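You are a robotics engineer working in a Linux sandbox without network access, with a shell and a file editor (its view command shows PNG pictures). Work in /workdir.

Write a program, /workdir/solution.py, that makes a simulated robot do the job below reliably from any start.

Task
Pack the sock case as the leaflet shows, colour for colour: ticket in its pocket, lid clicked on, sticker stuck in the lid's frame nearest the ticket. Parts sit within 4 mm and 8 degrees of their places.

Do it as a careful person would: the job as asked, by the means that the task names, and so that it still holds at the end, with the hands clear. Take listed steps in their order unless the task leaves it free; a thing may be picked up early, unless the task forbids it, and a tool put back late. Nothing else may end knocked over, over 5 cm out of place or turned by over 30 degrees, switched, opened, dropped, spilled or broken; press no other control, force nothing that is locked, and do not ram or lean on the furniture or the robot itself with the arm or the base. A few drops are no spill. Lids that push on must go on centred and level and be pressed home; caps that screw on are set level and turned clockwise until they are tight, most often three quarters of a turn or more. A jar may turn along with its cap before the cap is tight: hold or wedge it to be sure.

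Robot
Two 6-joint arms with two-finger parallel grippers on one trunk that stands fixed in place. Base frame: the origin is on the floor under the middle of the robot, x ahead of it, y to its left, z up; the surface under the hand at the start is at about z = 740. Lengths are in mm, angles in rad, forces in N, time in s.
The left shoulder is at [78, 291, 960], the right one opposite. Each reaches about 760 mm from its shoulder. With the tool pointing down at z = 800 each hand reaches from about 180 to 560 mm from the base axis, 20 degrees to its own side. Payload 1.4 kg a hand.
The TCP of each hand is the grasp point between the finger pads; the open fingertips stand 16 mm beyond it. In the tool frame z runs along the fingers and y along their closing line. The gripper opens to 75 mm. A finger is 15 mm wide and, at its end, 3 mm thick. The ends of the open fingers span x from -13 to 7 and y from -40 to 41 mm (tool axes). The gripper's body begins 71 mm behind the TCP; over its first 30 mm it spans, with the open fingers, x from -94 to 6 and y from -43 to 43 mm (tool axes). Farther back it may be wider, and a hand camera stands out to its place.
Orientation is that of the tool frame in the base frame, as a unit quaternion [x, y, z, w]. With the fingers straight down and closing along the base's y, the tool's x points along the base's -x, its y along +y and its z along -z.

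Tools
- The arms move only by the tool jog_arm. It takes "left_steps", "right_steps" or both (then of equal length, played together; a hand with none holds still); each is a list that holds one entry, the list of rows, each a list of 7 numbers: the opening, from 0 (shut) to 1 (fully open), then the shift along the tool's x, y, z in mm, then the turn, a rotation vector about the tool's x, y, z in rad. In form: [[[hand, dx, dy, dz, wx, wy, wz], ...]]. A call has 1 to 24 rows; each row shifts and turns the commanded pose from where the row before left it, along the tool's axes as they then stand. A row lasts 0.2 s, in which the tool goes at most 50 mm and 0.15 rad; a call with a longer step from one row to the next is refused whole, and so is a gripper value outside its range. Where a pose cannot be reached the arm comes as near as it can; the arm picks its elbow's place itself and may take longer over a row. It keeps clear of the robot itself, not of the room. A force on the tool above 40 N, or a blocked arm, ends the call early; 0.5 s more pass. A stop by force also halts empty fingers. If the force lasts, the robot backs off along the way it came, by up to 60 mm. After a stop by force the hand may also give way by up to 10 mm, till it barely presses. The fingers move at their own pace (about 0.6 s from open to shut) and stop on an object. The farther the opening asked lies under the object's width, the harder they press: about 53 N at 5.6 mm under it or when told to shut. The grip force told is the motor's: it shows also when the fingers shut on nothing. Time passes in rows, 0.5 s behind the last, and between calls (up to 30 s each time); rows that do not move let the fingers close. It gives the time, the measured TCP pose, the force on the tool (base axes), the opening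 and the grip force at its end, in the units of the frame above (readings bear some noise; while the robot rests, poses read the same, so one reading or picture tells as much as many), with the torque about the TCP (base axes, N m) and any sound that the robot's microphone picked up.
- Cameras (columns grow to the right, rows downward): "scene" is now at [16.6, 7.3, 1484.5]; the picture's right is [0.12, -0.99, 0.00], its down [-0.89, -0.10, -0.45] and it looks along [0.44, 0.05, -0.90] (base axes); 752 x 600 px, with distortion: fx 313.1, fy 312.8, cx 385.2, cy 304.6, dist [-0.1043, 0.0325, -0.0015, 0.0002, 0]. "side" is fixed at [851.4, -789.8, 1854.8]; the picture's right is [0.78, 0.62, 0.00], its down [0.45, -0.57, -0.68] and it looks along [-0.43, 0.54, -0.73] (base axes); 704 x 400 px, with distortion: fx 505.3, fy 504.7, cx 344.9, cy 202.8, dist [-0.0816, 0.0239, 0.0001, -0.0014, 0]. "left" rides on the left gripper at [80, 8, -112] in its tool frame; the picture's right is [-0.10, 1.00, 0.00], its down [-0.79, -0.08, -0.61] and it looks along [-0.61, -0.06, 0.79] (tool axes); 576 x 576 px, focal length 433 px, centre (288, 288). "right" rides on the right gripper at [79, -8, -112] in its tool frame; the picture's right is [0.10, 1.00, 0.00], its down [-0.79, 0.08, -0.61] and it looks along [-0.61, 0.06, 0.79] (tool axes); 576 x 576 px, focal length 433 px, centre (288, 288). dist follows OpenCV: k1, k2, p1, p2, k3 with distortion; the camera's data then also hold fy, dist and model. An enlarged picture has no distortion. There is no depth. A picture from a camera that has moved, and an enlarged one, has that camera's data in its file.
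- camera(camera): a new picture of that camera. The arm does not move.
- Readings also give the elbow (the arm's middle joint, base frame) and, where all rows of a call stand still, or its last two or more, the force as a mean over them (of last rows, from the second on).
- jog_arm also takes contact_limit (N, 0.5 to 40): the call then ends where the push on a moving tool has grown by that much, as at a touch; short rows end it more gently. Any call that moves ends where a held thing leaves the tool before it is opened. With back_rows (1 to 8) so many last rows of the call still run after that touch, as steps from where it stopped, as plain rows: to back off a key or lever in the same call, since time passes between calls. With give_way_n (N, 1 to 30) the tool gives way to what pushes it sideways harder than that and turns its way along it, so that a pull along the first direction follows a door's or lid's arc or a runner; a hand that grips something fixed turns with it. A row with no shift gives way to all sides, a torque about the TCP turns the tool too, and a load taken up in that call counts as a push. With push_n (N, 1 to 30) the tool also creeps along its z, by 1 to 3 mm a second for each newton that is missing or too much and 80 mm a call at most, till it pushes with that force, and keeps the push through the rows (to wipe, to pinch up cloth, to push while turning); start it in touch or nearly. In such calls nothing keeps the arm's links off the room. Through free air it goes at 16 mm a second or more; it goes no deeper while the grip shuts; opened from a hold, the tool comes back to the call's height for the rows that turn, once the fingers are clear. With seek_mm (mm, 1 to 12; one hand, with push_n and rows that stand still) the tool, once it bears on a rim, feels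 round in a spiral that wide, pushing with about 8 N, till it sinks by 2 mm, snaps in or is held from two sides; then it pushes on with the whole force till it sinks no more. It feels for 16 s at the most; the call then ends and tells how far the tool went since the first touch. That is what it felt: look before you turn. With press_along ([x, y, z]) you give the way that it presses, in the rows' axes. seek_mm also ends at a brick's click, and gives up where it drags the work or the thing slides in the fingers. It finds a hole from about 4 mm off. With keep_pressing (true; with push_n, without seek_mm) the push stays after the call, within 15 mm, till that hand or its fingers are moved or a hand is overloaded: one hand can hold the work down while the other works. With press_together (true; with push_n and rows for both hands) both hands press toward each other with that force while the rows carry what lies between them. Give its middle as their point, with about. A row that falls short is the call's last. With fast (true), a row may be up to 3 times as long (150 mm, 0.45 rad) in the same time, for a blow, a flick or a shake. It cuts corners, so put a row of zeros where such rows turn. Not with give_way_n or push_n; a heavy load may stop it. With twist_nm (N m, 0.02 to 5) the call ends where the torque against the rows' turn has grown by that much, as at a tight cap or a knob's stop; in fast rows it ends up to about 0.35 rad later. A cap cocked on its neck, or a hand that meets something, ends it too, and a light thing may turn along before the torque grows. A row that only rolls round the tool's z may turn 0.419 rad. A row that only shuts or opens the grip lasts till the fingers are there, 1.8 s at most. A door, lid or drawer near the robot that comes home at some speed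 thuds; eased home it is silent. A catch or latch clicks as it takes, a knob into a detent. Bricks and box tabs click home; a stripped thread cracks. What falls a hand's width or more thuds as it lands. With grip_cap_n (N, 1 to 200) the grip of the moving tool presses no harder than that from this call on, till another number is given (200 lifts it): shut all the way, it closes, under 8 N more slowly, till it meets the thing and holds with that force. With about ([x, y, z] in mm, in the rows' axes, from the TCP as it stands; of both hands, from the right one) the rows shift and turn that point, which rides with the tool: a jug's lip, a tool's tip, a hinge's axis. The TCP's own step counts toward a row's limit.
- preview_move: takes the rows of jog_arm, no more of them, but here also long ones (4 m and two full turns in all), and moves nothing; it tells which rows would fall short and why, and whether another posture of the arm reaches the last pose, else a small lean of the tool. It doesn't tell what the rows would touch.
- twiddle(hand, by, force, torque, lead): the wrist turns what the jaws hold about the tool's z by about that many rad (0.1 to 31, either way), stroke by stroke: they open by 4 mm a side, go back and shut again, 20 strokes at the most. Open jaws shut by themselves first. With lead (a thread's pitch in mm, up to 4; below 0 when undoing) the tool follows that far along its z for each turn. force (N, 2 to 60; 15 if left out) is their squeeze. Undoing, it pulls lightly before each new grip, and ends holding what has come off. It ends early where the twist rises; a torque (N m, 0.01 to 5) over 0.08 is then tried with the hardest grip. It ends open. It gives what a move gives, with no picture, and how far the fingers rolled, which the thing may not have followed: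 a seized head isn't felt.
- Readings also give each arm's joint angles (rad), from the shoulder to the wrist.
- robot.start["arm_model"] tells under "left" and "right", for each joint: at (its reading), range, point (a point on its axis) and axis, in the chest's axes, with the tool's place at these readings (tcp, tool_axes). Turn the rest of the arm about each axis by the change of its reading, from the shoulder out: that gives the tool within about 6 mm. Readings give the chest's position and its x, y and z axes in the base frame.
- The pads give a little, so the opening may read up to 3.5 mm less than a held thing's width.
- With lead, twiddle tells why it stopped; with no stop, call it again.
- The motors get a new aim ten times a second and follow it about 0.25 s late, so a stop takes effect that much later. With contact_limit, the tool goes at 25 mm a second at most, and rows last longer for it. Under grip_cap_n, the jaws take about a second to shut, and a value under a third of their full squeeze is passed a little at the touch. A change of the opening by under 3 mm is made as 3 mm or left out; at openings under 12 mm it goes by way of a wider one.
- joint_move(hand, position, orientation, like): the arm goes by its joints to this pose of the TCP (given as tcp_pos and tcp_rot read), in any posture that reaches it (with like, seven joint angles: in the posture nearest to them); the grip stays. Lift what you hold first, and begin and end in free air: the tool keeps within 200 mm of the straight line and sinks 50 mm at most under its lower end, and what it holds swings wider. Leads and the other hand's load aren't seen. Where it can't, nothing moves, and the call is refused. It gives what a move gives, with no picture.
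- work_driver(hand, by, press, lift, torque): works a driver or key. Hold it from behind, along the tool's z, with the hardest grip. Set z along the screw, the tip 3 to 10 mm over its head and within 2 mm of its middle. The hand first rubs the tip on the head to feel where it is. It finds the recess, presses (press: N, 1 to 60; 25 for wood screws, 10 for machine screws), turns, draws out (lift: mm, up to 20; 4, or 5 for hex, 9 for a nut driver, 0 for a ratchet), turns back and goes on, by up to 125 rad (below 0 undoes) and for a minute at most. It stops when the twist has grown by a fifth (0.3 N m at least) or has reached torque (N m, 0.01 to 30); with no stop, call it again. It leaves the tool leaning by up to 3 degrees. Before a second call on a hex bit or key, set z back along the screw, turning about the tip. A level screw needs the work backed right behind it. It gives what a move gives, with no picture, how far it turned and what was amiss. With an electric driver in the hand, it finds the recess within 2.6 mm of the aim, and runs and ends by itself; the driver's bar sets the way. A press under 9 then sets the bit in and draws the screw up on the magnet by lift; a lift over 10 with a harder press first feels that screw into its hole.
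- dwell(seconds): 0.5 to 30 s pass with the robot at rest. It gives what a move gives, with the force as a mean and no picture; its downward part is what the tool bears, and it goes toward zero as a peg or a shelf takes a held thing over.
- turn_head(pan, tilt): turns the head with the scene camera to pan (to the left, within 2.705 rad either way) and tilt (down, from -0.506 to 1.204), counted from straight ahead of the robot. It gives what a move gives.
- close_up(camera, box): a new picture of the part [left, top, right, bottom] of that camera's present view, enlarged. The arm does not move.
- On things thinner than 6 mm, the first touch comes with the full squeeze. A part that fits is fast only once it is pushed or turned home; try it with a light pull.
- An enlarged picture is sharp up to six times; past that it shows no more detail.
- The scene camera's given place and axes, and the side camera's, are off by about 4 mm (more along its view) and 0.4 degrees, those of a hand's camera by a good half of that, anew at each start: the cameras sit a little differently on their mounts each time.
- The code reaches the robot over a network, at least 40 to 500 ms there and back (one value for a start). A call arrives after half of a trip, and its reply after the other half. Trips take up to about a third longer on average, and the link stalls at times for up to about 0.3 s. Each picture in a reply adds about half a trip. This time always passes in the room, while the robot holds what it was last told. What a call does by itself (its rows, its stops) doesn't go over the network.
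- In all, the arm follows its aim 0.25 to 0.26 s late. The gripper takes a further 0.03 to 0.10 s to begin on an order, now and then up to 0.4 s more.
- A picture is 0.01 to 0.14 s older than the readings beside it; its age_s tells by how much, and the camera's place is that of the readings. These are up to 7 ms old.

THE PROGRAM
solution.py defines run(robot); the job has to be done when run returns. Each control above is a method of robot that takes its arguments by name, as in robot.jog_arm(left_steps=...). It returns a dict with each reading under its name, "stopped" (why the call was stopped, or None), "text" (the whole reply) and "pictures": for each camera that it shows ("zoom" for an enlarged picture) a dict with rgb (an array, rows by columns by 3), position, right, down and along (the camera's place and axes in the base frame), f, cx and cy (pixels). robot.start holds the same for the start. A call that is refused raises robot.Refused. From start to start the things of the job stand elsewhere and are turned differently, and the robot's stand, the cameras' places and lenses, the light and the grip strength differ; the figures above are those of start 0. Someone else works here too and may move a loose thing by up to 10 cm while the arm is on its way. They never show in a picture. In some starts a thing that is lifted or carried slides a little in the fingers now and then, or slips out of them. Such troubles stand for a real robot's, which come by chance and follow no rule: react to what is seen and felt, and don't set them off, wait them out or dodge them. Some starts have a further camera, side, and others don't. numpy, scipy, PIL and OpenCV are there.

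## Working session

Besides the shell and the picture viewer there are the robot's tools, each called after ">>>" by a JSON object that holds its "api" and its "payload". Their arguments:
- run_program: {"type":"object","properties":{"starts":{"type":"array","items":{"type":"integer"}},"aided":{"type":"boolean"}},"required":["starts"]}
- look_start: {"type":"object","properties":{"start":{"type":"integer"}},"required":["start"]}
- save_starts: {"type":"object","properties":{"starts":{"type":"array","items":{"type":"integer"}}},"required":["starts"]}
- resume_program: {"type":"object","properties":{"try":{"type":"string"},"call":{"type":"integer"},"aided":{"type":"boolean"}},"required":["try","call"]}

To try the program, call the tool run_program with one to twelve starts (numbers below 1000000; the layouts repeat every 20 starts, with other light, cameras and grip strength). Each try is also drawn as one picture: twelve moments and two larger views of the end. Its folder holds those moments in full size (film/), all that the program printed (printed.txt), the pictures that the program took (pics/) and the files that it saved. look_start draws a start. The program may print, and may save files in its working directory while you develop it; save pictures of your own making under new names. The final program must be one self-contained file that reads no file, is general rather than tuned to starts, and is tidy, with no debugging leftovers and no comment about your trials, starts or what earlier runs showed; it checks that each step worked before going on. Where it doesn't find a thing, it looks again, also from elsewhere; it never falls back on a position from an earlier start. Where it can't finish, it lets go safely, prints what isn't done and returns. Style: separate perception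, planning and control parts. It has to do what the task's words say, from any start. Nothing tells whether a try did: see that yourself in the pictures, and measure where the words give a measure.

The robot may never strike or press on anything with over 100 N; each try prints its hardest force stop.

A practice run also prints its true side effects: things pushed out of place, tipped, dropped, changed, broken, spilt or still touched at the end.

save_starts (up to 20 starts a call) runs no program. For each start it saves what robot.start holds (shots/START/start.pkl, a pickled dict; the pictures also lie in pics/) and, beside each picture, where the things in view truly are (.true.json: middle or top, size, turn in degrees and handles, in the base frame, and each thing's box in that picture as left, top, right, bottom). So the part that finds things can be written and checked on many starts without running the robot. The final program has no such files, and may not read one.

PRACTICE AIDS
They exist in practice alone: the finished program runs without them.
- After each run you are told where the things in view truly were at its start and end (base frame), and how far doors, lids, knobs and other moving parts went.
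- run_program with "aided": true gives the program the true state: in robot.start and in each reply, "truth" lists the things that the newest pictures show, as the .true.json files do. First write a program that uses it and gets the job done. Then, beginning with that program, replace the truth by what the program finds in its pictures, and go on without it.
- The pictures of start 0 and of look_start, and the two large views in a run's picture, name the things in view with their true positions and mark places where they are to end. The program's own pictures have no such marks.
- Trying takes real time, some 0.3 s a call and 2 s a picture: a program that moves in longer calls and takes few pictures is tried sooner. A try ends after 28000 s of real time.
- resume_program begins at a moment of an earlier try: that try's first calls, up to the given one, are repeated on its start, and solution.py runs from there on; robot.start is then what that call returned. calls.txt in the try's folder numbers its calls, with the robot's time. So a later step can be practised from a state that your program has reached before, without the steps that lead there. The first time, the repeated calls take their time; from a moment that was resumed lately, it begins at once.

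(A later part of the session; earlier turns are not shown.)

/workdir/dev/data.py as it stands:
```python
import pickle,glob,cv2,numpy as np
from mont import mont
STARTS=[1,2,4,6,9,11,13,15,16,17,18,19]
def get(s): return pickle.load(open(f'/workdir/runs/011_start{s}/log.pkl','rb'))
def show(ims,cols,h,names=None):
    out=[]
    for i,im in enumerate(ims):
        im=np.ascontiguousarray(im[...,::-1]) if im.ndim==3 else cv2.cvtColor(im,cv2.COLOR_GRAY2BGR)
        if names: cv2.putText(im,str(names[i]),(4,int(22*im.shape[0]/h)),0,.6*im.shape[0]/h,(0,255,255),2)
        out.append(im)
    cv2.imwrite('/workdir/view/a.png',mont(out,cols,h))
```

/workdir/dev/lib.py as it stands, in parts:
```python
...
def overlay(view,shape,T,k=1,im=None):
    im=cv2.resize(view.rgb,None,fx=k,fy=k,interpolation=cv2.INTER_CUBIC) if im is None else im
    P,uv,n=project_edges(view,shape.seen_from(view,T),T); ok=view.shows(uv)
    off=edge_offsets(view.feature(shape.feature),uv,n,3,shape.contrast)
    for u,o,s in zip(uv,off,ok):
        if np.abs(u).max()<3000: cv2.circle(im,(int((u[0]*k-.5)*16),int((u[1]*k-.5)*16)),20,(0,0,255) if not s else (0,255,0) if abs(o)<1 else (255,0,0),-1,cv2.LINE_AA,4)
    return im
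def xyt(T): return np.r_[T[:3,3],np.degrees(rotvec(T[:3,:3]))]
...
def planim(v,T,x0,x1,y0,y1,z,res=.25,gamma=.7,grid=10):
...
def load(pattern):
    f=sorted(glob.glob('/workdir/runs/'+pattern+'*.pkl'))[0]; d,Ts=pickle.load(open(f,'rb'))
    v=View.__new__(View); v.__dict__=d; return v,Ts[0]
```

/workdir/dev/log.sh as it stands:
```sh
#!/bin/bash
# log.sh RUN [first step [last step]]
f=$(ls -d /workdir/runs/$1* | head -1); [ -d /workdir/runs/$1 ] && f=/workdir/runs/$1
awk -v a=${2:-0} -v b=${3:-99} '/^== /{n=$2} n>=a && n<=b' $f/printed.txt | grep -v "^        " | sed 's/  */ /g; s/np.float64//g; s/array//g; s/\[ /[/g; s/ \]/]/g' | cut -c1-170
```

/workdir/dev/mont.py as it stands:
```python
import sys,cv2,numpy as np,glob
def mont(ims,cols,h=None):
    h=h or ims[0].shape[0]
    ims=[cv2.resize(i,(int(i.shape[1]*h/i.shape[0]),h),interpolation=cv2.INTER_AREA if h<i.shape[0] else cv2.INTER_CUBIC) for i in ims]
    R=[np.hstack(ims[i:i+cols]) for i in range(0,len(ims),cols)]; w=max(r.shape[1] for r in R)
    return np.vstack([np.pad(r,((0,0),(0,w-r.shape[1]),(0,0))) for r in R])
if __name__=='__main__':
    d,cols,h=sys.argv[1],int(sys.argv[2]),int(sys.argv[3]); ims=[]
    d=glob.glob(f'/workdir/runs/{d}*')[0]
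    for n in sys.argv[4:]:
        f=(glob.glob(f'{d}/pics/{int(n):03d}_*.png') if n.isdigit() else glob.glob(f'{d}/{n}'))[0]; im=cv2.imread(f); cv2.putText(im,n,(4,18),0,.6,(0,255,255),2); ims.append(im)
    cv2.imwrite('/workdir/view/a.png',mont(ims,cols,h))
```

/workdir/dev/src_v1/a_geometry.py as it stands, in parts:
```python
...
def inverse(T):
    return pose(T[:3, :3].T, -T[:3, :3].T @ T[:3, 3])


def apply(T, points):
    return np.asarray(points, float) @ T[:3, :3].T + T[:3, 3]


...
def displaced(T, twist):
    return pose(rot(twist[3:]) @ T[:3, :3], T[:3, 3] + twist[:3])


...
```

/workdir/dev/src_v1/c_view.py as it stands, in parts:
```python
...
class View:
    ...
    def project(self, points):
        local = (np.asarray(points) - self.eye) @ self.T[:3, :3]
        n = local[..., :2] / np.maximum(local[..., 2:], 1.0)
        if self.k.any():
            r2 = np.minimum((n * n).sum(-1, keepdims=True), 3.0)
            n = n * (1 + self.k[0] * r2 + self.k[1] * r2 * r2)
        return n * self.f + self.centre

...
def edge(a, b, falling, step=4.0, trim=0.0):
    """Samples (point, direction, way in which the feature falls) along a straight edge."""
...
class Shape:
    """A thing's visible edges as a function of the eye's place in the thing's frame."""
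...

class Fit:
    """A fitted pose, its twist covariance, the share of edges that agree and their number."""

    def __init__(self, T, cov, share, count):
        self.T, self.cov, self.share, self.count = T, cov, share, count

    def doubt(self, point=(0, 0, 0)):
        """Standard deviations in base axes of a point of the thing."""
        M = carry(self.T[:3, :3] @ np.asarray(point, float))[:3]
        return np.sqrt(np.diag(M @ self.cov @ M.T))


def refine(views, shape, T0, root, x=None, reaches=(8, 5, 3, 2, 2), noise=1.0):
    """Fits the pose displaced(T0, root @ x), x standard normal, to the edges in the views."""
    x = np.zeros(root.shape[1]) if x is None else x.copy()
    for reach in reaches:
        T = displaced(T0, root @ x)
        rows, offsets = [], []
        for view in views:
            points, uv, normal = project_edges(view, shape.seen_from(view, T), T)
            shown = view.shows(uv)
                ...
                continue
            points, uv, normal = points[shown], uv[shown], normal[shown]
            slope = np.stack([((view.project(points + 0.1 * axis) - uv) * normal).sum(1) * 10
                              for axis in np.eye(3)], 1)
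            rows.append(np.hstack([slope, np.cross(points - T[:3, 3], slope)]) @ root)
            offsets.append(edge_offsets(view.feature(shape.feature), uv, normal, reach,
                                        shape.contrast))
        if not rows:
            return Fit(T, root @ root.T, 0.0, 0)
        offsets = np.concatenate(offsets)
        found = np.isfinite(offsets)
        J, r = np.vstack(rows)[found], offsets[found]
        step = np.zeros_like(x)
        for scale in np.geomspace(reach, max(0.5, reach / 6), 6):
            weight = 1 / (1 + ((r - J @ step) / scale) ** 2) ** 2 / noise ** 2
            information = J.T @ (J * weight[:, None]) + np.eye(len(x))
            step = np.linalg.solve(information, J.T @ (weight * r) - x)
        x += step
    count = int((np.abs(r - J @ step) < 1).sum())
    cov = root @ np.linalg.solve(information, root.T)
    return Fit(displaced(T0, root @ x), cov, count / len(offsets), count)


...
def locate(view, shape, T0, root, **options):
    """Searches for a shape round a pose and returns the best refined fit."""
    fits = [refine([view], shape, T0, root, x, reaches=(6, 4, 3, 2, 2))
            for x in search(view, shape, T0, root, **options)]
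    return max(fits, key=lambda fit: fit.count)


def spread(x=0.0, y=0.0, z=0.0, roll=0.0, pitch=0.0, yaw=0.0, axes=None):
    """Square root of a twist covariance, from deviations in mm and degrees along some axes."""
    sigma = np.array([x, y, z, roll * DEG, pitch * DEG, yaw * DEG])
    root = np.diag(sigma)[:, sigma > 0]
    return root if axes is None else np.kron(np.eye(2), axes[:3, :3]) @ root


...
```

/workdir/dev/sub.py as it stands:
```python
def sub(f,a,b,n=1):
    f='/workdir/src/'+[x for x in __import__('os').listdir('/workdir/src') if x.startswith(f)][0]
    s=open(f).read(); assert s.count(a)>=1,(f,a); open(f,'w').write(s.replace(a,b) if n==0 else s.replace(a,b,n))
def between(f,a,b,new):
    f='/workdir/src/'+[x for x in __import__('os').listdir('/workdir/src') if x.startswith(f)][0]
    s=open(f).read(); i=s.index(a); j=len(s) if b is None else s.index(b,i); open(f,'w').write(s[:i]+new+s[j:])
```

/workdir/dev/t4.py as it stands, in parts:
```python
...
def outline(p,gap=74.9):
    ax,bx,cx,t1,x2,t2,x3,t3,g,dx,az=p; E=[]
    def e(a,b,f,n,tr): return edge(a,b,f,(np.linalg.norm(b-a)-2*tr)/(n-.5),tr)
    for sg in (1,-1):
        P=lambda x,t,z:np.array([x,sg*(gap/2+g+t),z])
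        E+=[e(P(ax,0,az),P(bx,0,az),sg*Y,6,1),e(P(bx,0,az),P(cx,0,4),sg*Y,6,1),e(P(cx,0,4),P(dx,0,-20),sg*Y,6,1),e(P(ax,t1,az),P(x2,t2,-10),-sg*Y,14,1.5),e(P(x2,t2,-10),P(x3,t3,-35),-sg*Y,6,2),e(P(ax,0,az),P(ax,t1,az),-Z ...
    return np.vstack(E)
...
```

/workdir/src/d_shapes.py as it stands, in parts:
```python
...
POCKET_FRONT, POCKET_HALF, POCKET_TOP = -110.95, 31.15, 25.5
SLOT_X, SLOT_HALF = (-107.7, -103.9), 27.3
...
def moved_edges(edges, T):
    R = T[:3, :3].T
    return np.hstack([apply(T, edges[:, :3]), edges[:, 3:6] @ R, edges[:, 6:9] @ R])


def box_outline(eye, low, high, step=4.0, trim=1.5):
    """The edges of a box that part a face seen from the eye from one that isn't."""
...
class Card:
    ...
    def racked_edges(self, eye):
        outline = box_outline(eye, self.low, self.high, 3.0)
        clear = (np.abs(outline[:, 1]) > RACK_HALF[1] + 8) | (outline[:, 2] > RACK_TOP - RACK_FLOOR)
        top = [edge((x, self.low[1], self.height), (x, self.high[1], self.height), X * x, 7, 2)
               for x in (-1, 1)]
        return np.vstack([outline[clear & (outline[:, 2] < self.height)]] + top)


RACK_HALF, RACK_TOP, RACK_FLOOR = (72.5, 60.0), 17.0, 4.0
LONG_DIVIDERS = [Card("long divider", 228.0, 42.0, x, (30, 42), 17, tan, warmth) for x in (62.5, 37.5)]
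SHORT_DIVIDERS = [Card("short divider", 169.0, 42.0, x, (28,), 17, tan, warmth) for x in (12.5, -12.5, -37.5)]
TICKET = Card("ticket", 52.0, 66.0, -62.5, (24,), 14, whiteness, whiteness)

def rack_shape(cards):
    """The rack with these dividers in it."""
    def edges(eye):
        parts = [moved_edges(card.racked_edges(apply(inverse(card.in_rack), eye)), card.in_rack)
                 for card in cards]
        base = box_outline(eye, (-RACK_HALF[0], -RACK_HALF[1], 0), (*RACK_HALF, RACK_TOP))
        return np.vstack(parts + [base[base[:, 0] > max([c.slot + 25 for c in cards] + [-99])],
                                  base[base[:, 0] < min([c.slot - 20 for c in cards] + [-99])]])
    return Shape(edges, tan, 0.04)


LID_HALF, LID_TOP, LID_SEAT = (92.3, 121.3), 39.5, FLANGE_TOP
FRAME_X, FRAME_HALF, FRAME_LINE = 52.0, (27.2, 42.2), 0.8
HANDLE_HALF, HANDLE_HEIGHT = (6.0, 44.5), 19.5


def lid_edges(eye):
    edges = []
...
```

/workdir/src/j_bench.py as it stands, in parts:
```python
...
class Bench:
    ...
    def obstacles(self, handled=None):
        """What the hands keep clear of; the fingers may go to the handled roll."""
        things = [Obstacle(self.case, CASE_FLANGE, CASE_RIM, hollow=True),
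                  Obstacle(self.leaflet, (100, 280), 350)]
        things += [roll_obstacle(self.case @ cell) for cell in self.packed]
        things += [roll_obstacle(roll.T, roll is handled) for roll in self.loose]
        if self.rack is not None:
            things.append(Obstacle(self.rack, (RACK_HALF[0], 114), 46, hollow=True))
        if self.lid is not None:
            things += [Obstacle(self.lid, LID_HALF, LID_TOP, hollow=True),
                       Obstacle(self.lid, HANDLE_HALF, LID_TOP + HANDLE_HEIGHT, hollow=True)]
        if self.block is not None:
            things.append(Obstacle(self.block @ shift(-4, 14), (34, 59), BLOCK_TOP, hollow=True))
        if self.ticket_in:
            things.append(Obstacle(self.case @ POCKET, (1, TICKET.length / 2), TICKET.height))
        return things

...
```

```bash
cd /workdir; dev/log.sh 020 18 | head -70; ls runs/020_start0/pics | tail -30 | grep png
```

```text
== 18 the ticket in its place 1494.8
 find case [456.8 -6. 749. 0. 0. 0.1] 0.84
 find rack [287.7 -305.7 749. 0. 0. 0.4] 0.82
 plan ticket right 1.0 pitch 5
 sight rack 0.82 92 [-10.4 11.9 -10.9 0.1 0.5 0.3]
 racked 0.9 45 [0.8 -2.8 -0.1 0.1 0.3 -0.5]
 settle 0 [0.1 0.4 0.4 0.1 -0.2 0.1]
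 settle 0 [0.7 0.3 -0.5 -0. 0.1 0.1]
 gap 0.6 [0.1 -0.3 -0.5 0.3 -0.1 0.1]
 held 0.59 37 [-0.3 -4. -0.2 -1.7 0.1 0.] | 50 [-0.5 -2.1 2.1 1. -0.1 -0.2]
 sight case 0.9 37 [-1.9 2.7 1.2 0.2 0.2 -0.2]
 settle 3 [0.1 0.3 0.5 -0. 0.2 0.2]
 height [-2.8 3.2 19.3 9.3 0.4 -0.] [0.2 -0.6 2.2]
 height [-2.1 -3.4 9. 0.2 -0. -0.1] [1.6 0.4 10.]
 settle 7 [0.3 0.8 -1. -0. 0. 0.]
 height [0.2 5.3 20.5 9.2 -0. -0.] [-3.8 -4.9 0.7]
 height [1.2 -1.3 9. 0.2 -0.5 -0.] [1.1 0.4 9.7]
 settle 7 [-0.2 -0.2 0.7 -0.1 0.1 0.]
 height [0.2 2.2 21.6 9. -0.3 0.1] [-4.9 -4.2 -0.4]
 height [-0.2 -2.5 8.3 -0. -0.4 0.1] [-0.5 0.8 7.5]
Working on the ticket in its place: the ticket doesn't go into its pocket
 find case [456.8 -5.9 749. 0. 0. 0.1] 0.84
 held 0.95 60 [0.1 -2.2 -0.6 -1.1 -0. 0.] | 62 [0.3 -3.1 1.4 -2.2 -0.2 -0.]
 sight case 0.88 52 [-1.6 2.4 0.7 0.2 0.2 -0.2]
 settle 4 [-0.3 1.3 0.1 0.1 -0. 0.]
 height [0. 4.9 20.4 9.2 0. 0.1] [-0.4 -0.9 2.1]
 height [3.2 -1.9 8.5 0.4 -0.5 -0.5] [1.1 -0.2 9.2]
 settle 5 [0.2 -0.3 0.6 -0.1 -0.1 -0.1]
 height [4. 5.1 24.3 9.4 -0.8 -0.1] [-2.7 -2.7 1.3]
 height [2.4 -2.2 8.6 0.2 -0.5 -0.2] [0.7 -0.3 8.5]
 settle 1 [-0.1 -0.6 -0.8 -0.1 0.2 -0.]
 height [0.5 2.5 21.1 9. -0.2 0.] [-5.2 -4.4 -0.5]
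 height [1. -1.8 8.5 0.3 -0.6 -0.1] [-0.9 -2.8 6.9]
Working on the ticket in its place: the ticket doesn't go into its pocket
 find case [456.8 -5.9 749. 0. 0. 0.1] 0.84
 held 0.95 60 [0. -0.1 0. -0.1 -0. -0.] | 62 [0.2 -1.1 2.1 -1.2 -0.2 -0.]
 sight case 0.83 55 [-2.1 2.8 0.9 0.2 0.2 -0.1]
 settle 3 [-0.4 0.4 -0.8 0.2 0.1 0.2]
 height [1.5 5. 20.7 9.3 -0.2 -0.1] [0.3 1. 3.5]
 height [3.1 -1.7 8.2 0. -0.5 -0.1] [-0.7 -0.2 8.4]
 settle 4 [-0.4 -1.3 -0.6 -0.2 -0.1 -0.]
 height [2. 0.8 21.3 8.7 -0.4 -0.1] [-4. -3.8 -0.2]
 height [0.9 -6.5 7.9 -0.6 -0.1 -0.4] [-1.3 -0.9 7.2]
 settle 5 [0.3 1.2 0.5 -0. 0.1 -0.]
 height [0.5 5.3 21.3 9.2 -0.1 -0.1] [-3.8 -4.8 -1.4]
 height [3.1 0.1 8.3 0.4 -1.1 -0.] [-1. -1.2 5.9]
Working on the ticket in its place: the ticket doesn't go into its pocket
 find case [456.9 -5.9 749. 0. 0. 0.1] 0.84
 held 0.95 60 [0. -0. 0.1 -0. -0. -0.] | 62 [0.1 -1. 2.3 -1.2 -0.2 -0.]
 sight case 0.85 56 [-1.6 2.2 0.9 0.2 0.2 -0.2]
 settle 5 [0.3 0.3 -0.2 0.2 -0. 0.1]
 height [1.5 5.2 23.1 9.4 -0.1 -0.1] [0.4 1.5 2.4]
 height [2.5 -2.2 8.6 -0. -0.4 -0.3] [2.5 0.3 10.3]
 settle 0 [-0.3 0.2 0.7 0.1 -0.3 0.3]
 height [1.1 5.2 21.6 9.3 -0.2 0.1] [-4.2 -3.4 -0.3]
 height [1.6 -2.4 8.5 0.4 -0.5 -0.] [-0.3 -0.8 7.7]
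 settle 0 [-0.1 0.8 -1. 0.2 0.1 0.2]
 height [-1. 1.3 18.6 8.8 0. 0.3] [-3.7 -3.3 0.9]
 height [1.8 -2. 8.5 0.3 -0.4 0.1] [2.2 1. 9.5]
Working on the ticket in its place: the ticket doesn't go into its pocket
NOT DONE the ticket in its place
781_zoom.png
784_right.png
790_right.png
801_right.png
807_right.png
814_zoom.png
817_right.png
822_right.png
832_right.png
842_right.png
849_zoom.png
852_right.png
859_right.png
865_right.png
870_right.png
```

```bash
cd /workdir; python3 dev/mont.py 020 3 480 774 784 790 801 807 781; ls runs/020_start0/film; ls runs/020_start0/*.png | tail -3
```

```text
00_0s.png
01_55s.png
02_113s.png
03_185s.png
04_289s.png
05_457s.png
06_626s.png
07_815s.png
08_1012s.png
09_1254s.png
10_1548s.png
11_1845s.png
runs/020_start0/d084_held.png
runs/020_start0/d085_case.png
runs/020_start0/film.png
```

View /workdir/view/a.png

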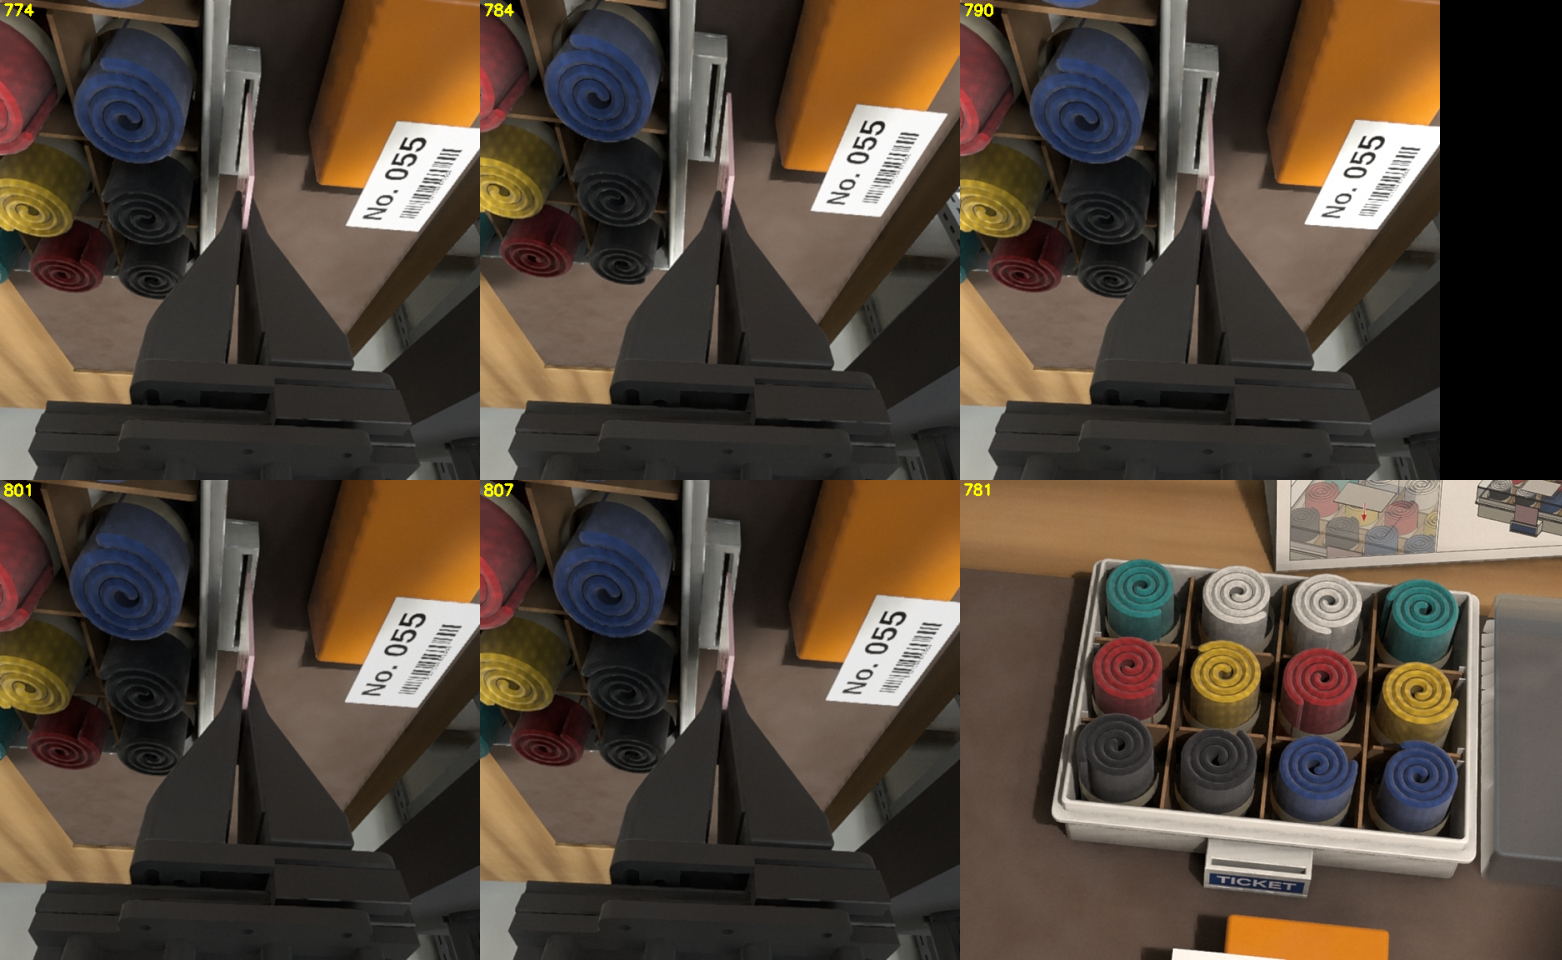

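```bash
cd /workdir; cat shots/0/pics/*scene*.true.json | head -c 1500; echo; python3 - <<'E'
import cv2
a=cv2.imread('runs/020_start0/pics/781_zoom.png'); print(a.shape)
h,w=a.shape[:2]
b=a[int(h*.66):int(h*.92),int(w*.35):int(w*.66)]
c=cv2.imread('runs/020_start0/pics/784_right.png')[20:260,200:340]
import numpy as np
b=cv2.resize(b,None,fx=720/b.shape[0],fy=720/b.shape[0],interpolation=cv2.INTER_CUBIC); c=cv2.resize(c,None,fx=3,fy=3,interpolation=cv2.INTER_CUBIC)
cv2.imwrite('view/a.png',np.hstack([b[:720],c[:720]]))
E
```

```text
{"time_s": 0.0, "things": [{"name": "long divider", "centre": [346.0, -310.0, 774.0], "size": [228.0, 2.0, 42.0], "yaw": -90.0, "tilt": 0, "foot_top_z": [753.0, 795.0], "box": [478, 317, 572, 334]}, {"name": "long divider", "centre": [321.0, -310.0, 774.0], "size": [228.0, 2.0, 42.0], "yaw": -90.0, "tilt": 0, "foot_top_z": [753.0, 795.0], "box": [478, 327, 573, 344]}, {"name": "short divider", "centre": [296.0, -310.0, 774.0], "size": [169.0, 2.0, 42.0], "yaw": -90.0, "tilt": 0, "foot_top_z": [753.0, 795.0], "box": [490, 338, 563, 352]}, {"name": "short divider", "centre": [271.0, -310.0, 774.0], "size": [169.0, 2.0, 42.0], "yaw": -90.0, "tilt": 0, "foot_top_z": [753.0, 795.0], "box": [490, 347, 564, 361]}, {"name": "short divider", "centre": [246.0, -310.0, 774.0], "size": [169.0, 2.0, 42.0], "yaw": -90.0, "tilt": 0, "foot_top_z": [753.0, 795.0], "box": [490, 358, 565, 372]}, {"name": "pink ticket", "centre": [221.0, -310.0, 786.0], "size": [52.0, 2.0, 66.0], "yaw": -90.0, "tilt": 0, "foot_top_z": [753.0, 819.0], "box": [516, 368, 547, 377]}, {"name": "teal rolled face cloth", "centre": [297.0, 288.0, 782.0], "size": [47.0, 47.0, 66.0], "yaw": -4.0, "tilt": 0, "foot_top_z": [749.0, 815.0], "box": [273, 305, 297, 331]}, {"name": "white rolled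 face cloth", "centre": [447.0, 164.0, 782.0], "size": [47.0, 47.0, 66.0], "yaw": -164.0, "tilt": 0, "foot_top_z": [749.0, 815.0], "box": [335, 259, 354, 286]}, {"name": "white rolled face cloth", "centre": [499.0, 368.0, 782.0], "size": 
(599, 752, 3)
```

View /workdir/view/a.png

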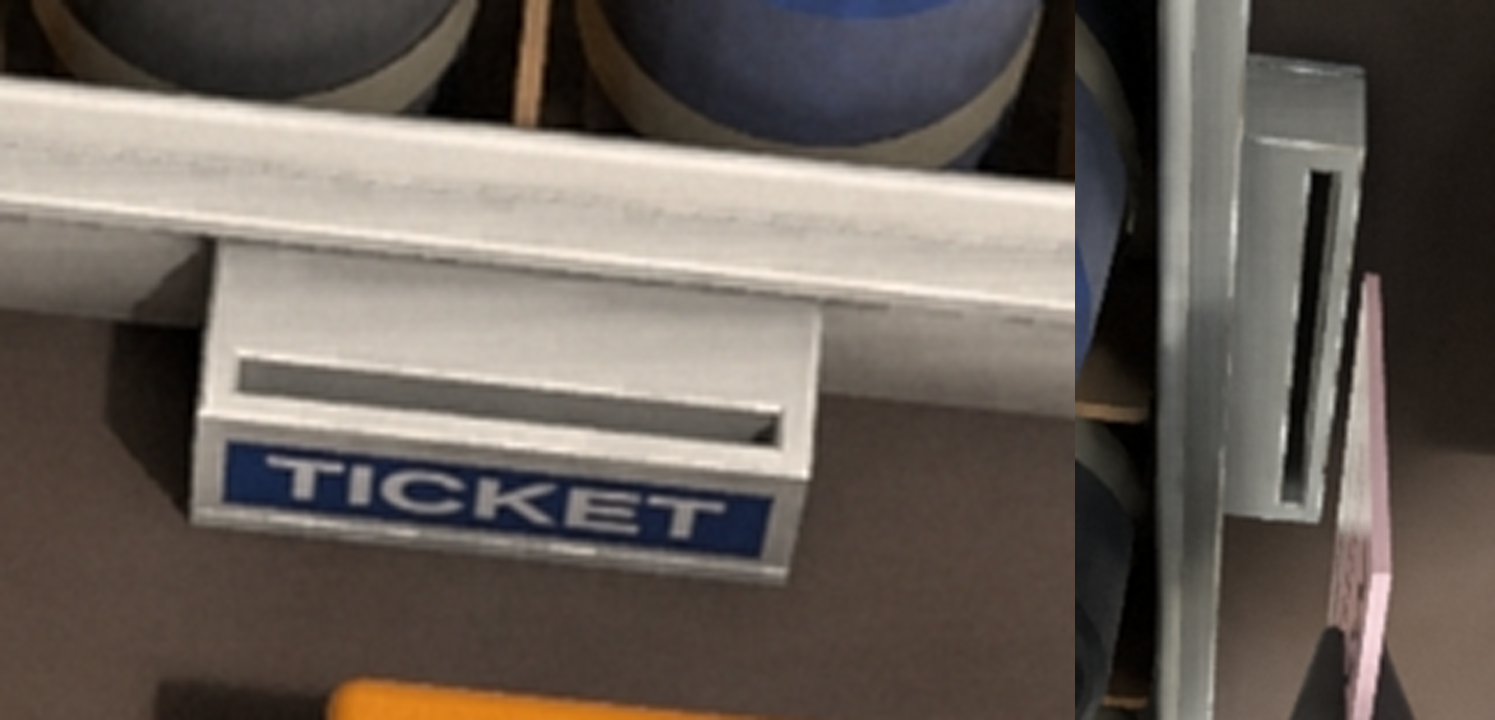

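```bash
cd /workdir/dev; ls ../runs/020_start0/d0[78]*.png | tr '\n' ' '; cat > t8.py <<'E'
from lib import *
ims=[]
for name in ('020*/d076','020*/d078','020*/d079'):
    try: v,T=load(name)
    except Exception as e: print(e); continue
    print(name,xyt(T))
E
python3 t8.py
```

```text
../runs/020_start0/d070_case.png ../runs/020_start0/d071_case.png ../runs/020_start0/d072_rack.png ../runs/020_start0/d073_rack.png ../runs/020_start0/d074_racked.png ../runs/020_start0/d075_held.png ../runs/020_start0/d076_case.png ../runs/020_start0/d077_case.png ../runs/020_start0/d078_held.png ../runs/020_start0/d079_case.png ../runs/020_start0/d080_case.png ../runs/020_start0/d081_held.png ../runs/020_start0/d082_case.png ../runs/020_start0/d083_case.png ../runs/020_start0/d084_held.png ../runs/020_start0/d085_case.png 020*/d076 [454.91  -3.34 750.15   0.25   0.16  -0.06]
020*/d078 [342.     0.91 793.01   7.65   0.43   0.64]
020*/d079 [455.21  -3.5  749.69   0.15   0.21  -0.07]
```

View /workdir/start0/pics/000_scene.png

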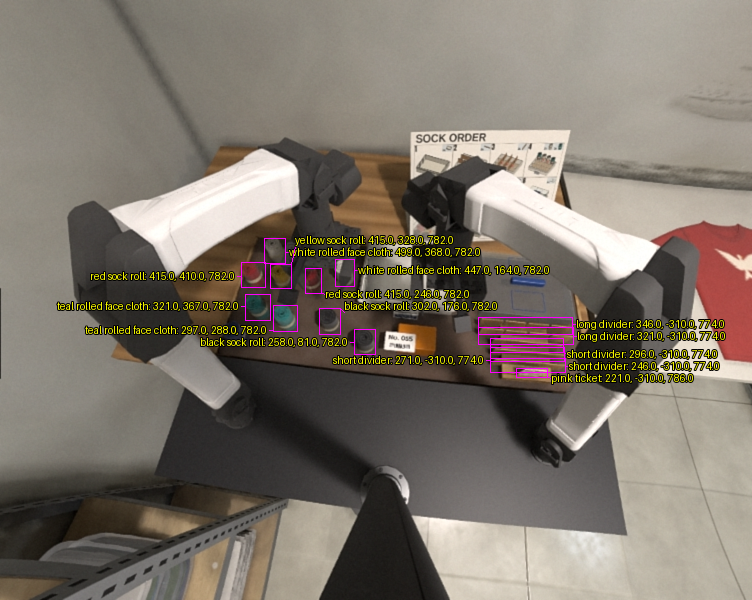

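```bash
cd /workdir/dev; cat > t8.py <<'E'
from lib import *
ims=[]
def draw(v,T,box,k):
    x0,y0,x1,y1=box
    im=cv2.resize((255*(v.rgb[y0:y1,x0:x1]/255.)**.6).astype(np.uint8),None,fx=k,fy=k,interpolation=cv2.INTER_CUBIC)
    def pt(p,c):
        u=(v.project(apply(T,p))-(x0,y0))*k; cv2.circle(im,tuple(u.astype(int)),2,c,-1)
    for y in (-POCKET_HALF,POCKET_HALF):
        for z in (0,5,10,15,20,25.5): pt((POCKET_FRONT,y,z),(255,0,0) if z in (0,25.5) else (0,255,0))
    for x in SLOT_X:
        for y in (-SLOT_HALF,SLOT_HALF): pt((x,y,POCKET_TOP),(0,255,255))
    return im
v,T=load('020*/d076'); u=v.project(apply(T,(-105,0,15))).astype(int); ims.append(draw(v,T,(u[0]-50,u[1]-80,u[0]+50,u[1]+80),5))
v,T=load('020*/d077'); u=v.project(apply(T,(-105,0,15))).astype(int); ims.append(draw(v,T,(u[0]-100,u[1]-80,u[0]+100,u[1]+80),5))
cv2.imwrite('/workdir/view/a.png',np.hstack(ims)[...,::-1])
E
python3 t8.py
```

```text
(no output)
```

View /workdir/view/a.png

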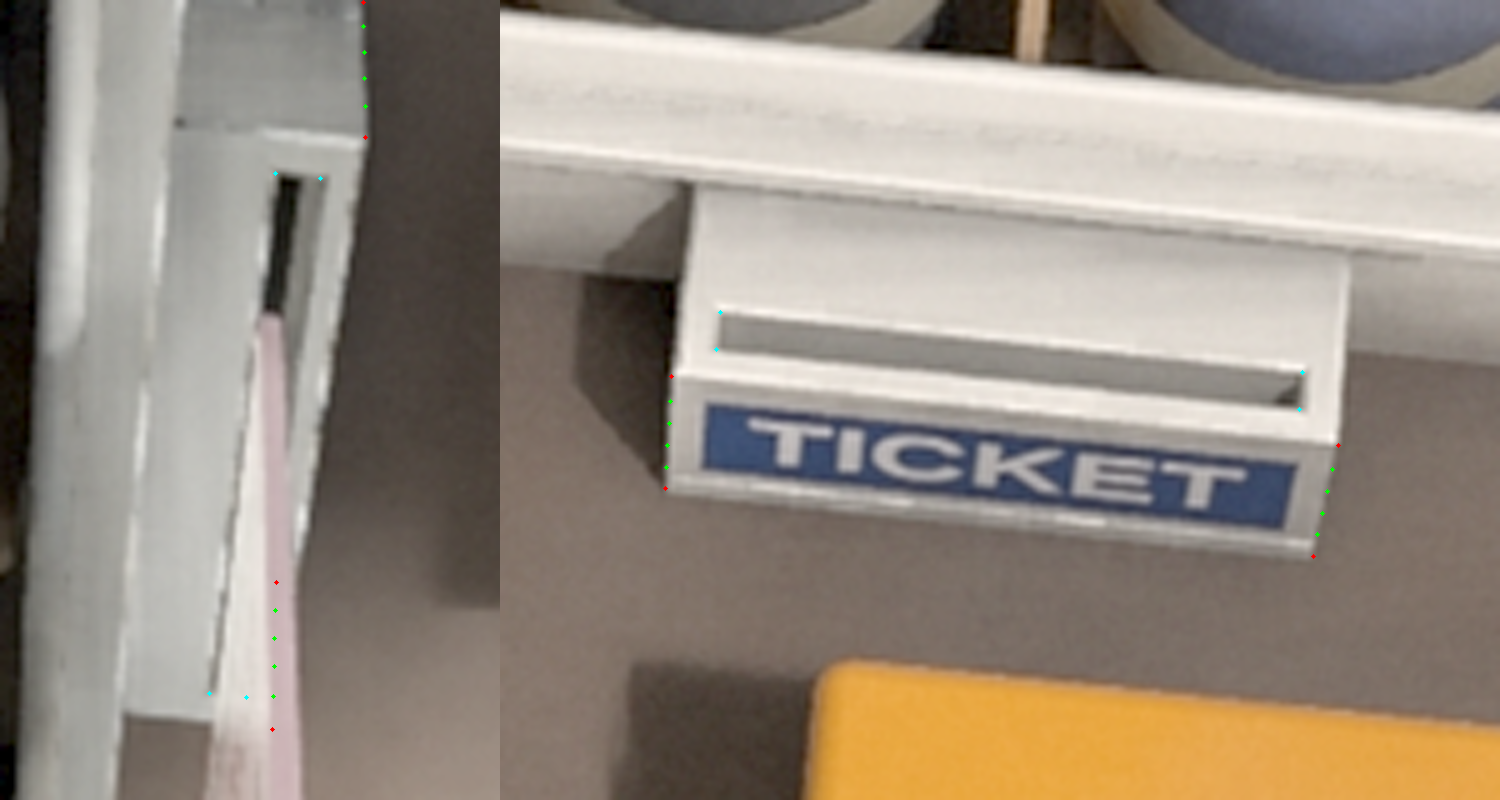

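View /workdir/runs/020_start0/film.png

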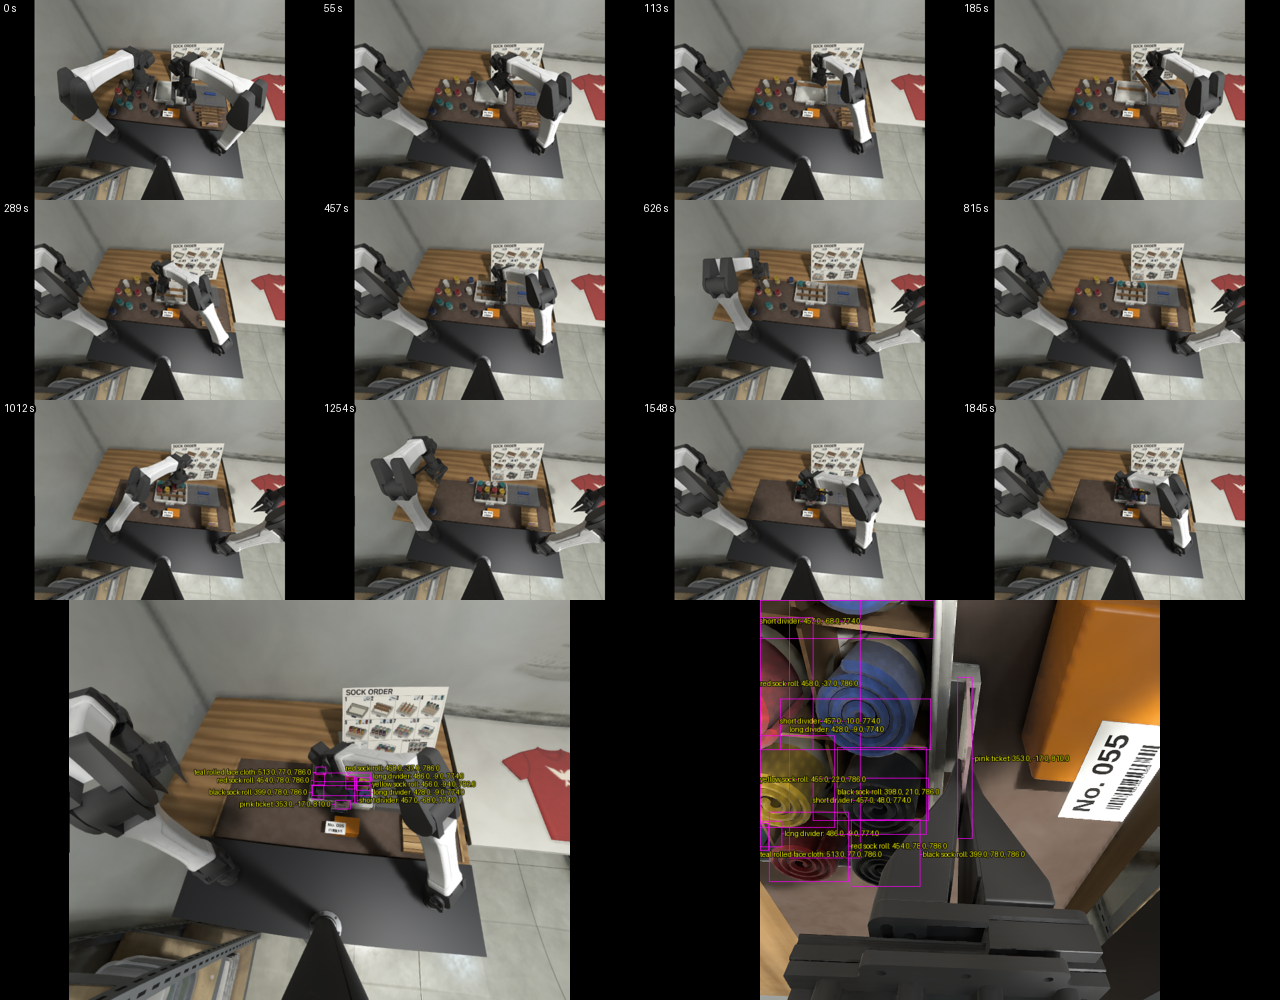

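```bash
cd /workdir; ls runs/020_start0 | grep -v "^d0\|^state"; tail -5 runs/020_start0/calls.txt | cut -c1-300; tail -5 runs/020_start0/printed.txt
```

```text
calls.txt
film
film.png
pics
printed.txt
solution.py
start.pkl
803 1830.4 s camera
804 1836.3 s jog_arm
805 1837.8 s jog_arm
806 1843.5 s jog_arm
807 1845.1 s jog_arm
     settle 0 [-0.1  0.8 -1.   0.2  0.1  0.2]
   height [-1.   1.3 18.6  8.8  0.   0.3] [-3.7 -3.3  0.9]
   height [ 1.8 -2.   8.5  0.3 -0.4  0.1] [2.2 1.  9.5]
Working on the ticket in its place: the ticket doesn't go into its pocket
NOT DONE the ticket in its place
```

```bash
cd /workdir/dev; cat > t8.py <<'E'
from lib import *
ims=[]
v,T=load('020*/d073'); ims.append(overlay(v,rack_shape([]),T,1.25))
v,T=load('020*/d074'); u=v.project(apply(T,(0,0,33))).astype(int); ims.append(overlay(v,TICKET.racked,T,3)[max(0,u[1]*3-360):max(0,u[1]*3-360)+720,u[0]*3-200:u[0]*3+200])
v,T=load('020*/d078'); u=v.project(apply(T,(0,0,33))).astype(int); ims.append(overlay(v,TICKET.held,T,3)[u[1]*3-360:u[1]*3+360,u[0]*3-200:u[0]*3+200])
cv2.imwrite('/workdir/view/a.png',np.hstack(ims)[...,::-1])
E
python3 t8.py
```

```text
(no output)
```

View /workdir/view/a.png

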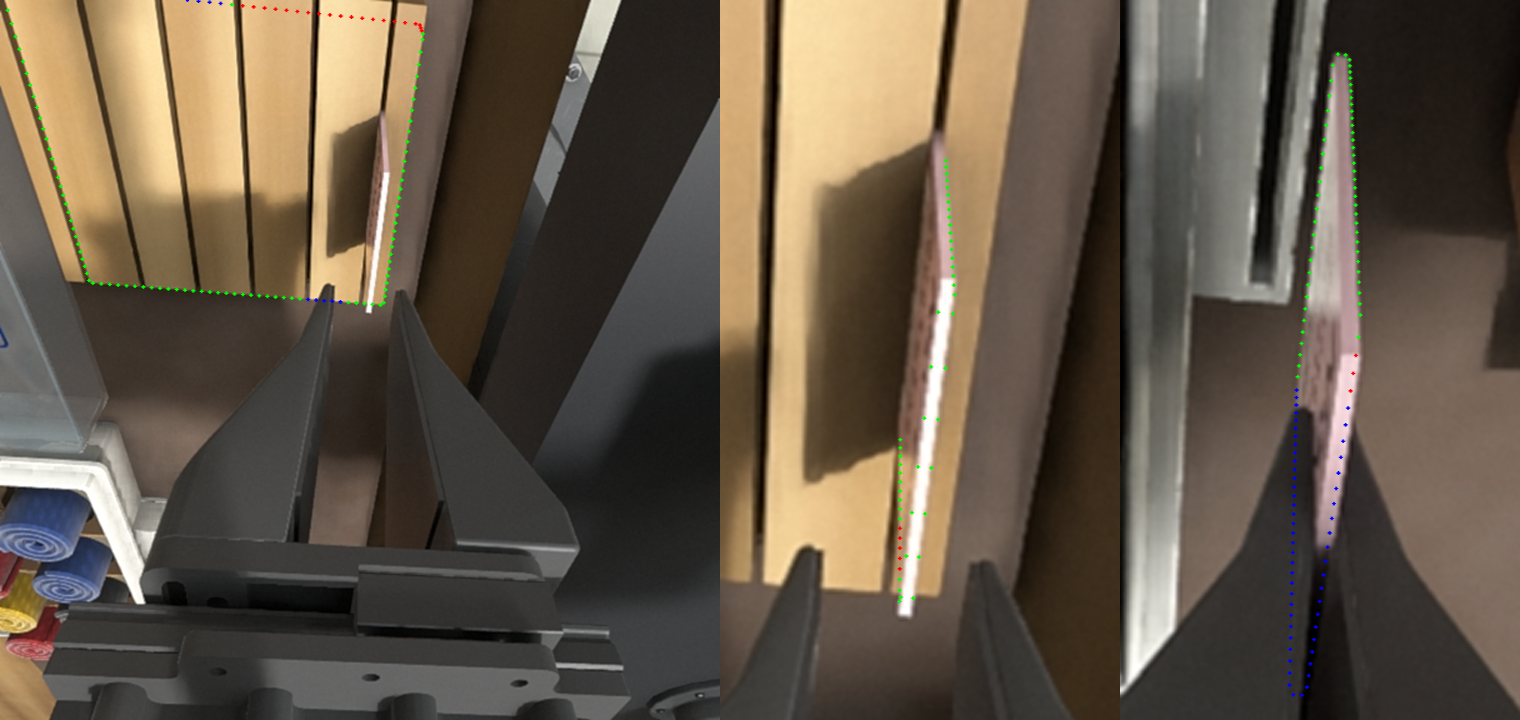

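```bash
cd /workdir/dev; grep -h "sight" ../runs/019*/printed.txt ../runs/020*/printed.txt | sed 's/  */ /g' | awk '{print}' | cut -c1-70 | paste - - | column -t -s $'\t' | head -30; ls ../runs/019*/d*rack*.pkl | xargs -n1 basename | tr '\n' ' '; cat > t8.py <<'E'
from lib import *
v,T=load('020*/d072')
im=planim(v,T,-85,85,-70,70,RACK_TOP,res=.2)
cv2.imwrite('/workdir/view/a.png',im[...,::-1])
E
python3 t8.py
```

```text
d002_rack.pkl d014_rack.pkl d015_rack.pkl d016_racked.pkl d022_rack.pkl d023_rack.pkl d024_racked.pkl d030_rack.pkl d031_rack.pkl d032_racked.pkl d038_rack.pkl d039_rack.pkl d040_racked.pkl d046_rack.pkl d047_rack.pkl d048_racked.pkl bash: column: command not found
```

View /workdir/view/a.png

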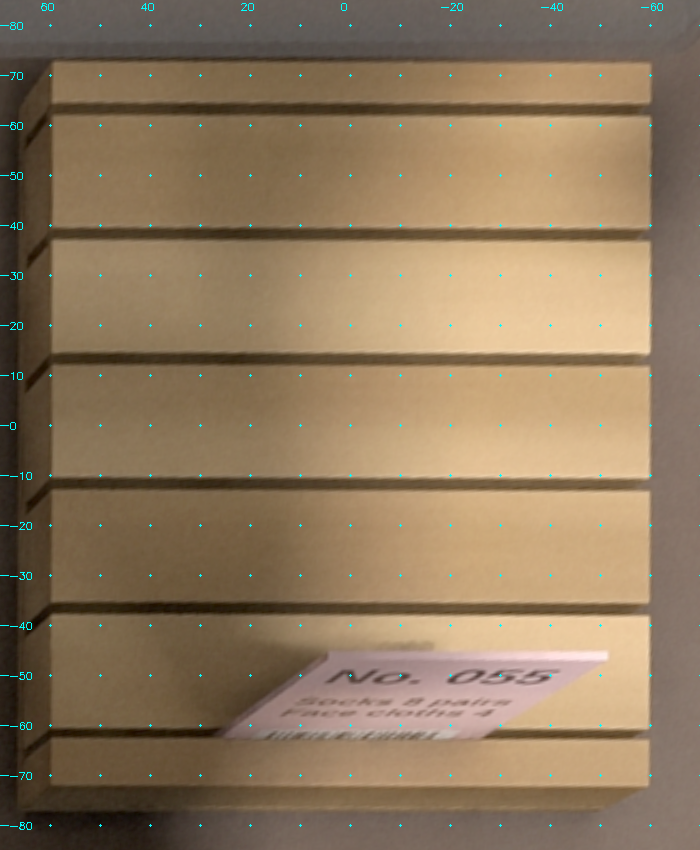

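```bash
cd /workdir/dev; python3 - <<'E'
from sub import *
between('d_','def rack_shape','LID_HALF, LID_TOP','''def rack_shape(cards):
    """The rack with these dividers in it."""
    slots = [card.slot for card in cards]
    grooves = [edge((card.slot + x, -RACK_HALF[1], RACK_TOP), (card.slot + x, RACK_HALF[1], RACK_TOP),
                    -X * x, 8, 4) for card in LONG_DIVIDERS + SHORT_DIVIDERS for x in (-1.2, 1.2)]

    def edges(eye):
        parts = [moved_edges(card.racked_edges(apply(inverse(card.in_rack), eye)), card.in_rack)
                 for card in cards]
        base = np.vstack([box_outline(eye, (-RACK_HALF[0], -RACK_HALF[1], 0), (*RACK_HALF, RACK_TOP))] + grooves)
        clear = (base[:, 0] > max(slots, default=-99) + 28) | (base[:, 0] < min(slots, default=-99) - 28)
        return np.vstack(parts + [base[clear]])

    return Shape(edges, tan, 0.04)


''')
sub('d_','(72.5, 60.0), 17.0, 4.0','(72.5, 60.0), 18.0, 4.0')
between('c_','class Fit:','def refine','''class Fit:
    """A fitted pose and its twist covariance, with how many of the edges in view agree."""

    def __init__(self, T, cov, count, total, surprise):
        self.T, self.cov, self.count = T, cov, count
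        self.share = count / max(total, 1)
        self.score = count - (total - count) / 2 - surprise


''')
sub('c_','return Fit(T, root @ root.T, 0.0, 0)','return Fit(T, root @ root.T, 0, 0, np.inf)')
sub('c_','return Fit(displaced(T0, root @ x), cov, count / len(offsets), count)','return Fit(displaced(T0, root @ x), cov, count, len(offsets), x @ x)')
sub('c_','key=lambda fit: fit.count)','key=lambda fit: fit.score)')
sub('d_','''               for x in (-1, 1)]
        return np.vstack([outline[clear & (outline[:, 2] < self.height)]] + top)''','''               for x in (-1, 1)]
        ends = [edge((-0.3, y, self.height), (0.3, y, self.height), Y * y, 0.3) for y in (self.low[1], self.high[1])]
        return np.vstack([outline[clear & (outline[:, 2] < self.height)]] + top + ends)''')
E
grep -n "doubt" ../src/*.py | grep -v '"""' | cut -c1-120
cat > t8.py <<'E'
from lib import *
rng=np.random.default_rng(1)
cards=LONG_DIVIDERS+SHORT_DIVIDERS
ims=[]
for n,name in enumerate(['019*/d015','019*/d023','019*/d031','019*/d039','019*/d047','020*/d073']):
    v,T=load(name); _,Ts=load(name[:-3]+'%03d'%(int(name[-3:])-1))
    sh=rack_shape(cards[n:]); root=spread(5,5,4,.7,.7,1.2)
    out=[]
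    for k in range(6):
        T0=displaced(Ts,root@rng.normal(size=6)*(k>0))
        f=locate(v,sh,T0,root); out.append(np.r_[xyt(inverse(Ts)@f.T),f.share,f.count])
    out=np.array(out); print(name,np.median(out,0),'maxdev',np.abs(out-np.median(out,0)).max(0)[:3],'old',xyt(inverse(Ts)@T)[:3])
    ims.append(overlay(v,sh,f.T))
    if n==5:
        s=f.T@TICKET.in_rack; g=locate(v,TICKET.racked,s,spread(1,2,.5,.3,.5,.4),draws=1500,first=8); print(xyt(inverse(s)@g.T),g.share)
from mont import mont
cv2.imwrite('/workdir/view/a.png',mont(ims,3,500)[...,::-1])
E
python3 t8.py
```

```text
../src/f_calibration.py:36:    def doubt(self, q):
../src/h_control.py:85:    def doubt(self, point):
../src/h_control.py:87:        return 1.3 * carry(point - self.pose[:3, 3]) @ self.calibration.doubt(self.q)
../src/h_control.py:91:        fit = locate(view, shape, T, combined(self.doubt(T[:3, 3]), root), **options)
../src/j_bench.py:151:            fit = locate(view, CASE, self.case, arm.doubt(self.case[:3, 3]),
019*/d015 [ -7.39  -4.75   0.45  -1.08   0.8    0.29   0.66 200.5 ] maxdev [0.16 0.2  0.33] old [-7.14 -4.44 -0.36]
019*/d023 [ -7.62  -3.26  -1.32   0.25   0.29   0.19   0.55 130.5 ] maxdev [0.88 0.79 2.63] old [-7.5  -3.05 -0.04]
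019*/d031 [ -8.59  -4.87   0.95  -1.05   0.71   0.13   0.65 155.  ] maxdev [0.02 0.06 0.09] old [-8.38 -4.73  0.71]
019*/d039 [ -9.13  -3.48   3.23  -1.24   1.25   0.1    0.74 167.  ] maxdev [0.03 0.07 0.07] old [-8.32 -3.88  1.55]
019*/d047 [ -9.72  -2.67   4.21  -1.21   1.41   0.1    0.9  173.5 ] maxdev [0.05 0.08 0.17] old [-8.71 -3.19  2.55]
020*/d073 [ -7.43   1.2    2.74  -0.25   0.23   0.26   0.92 176.  ] maxdev [0.24 0.83 0.59] old [-10.41  11.95 -10.86]
[-0.28 -1.5  -0.01  0.08  0.09  0.14] 0.9629629629629629
```

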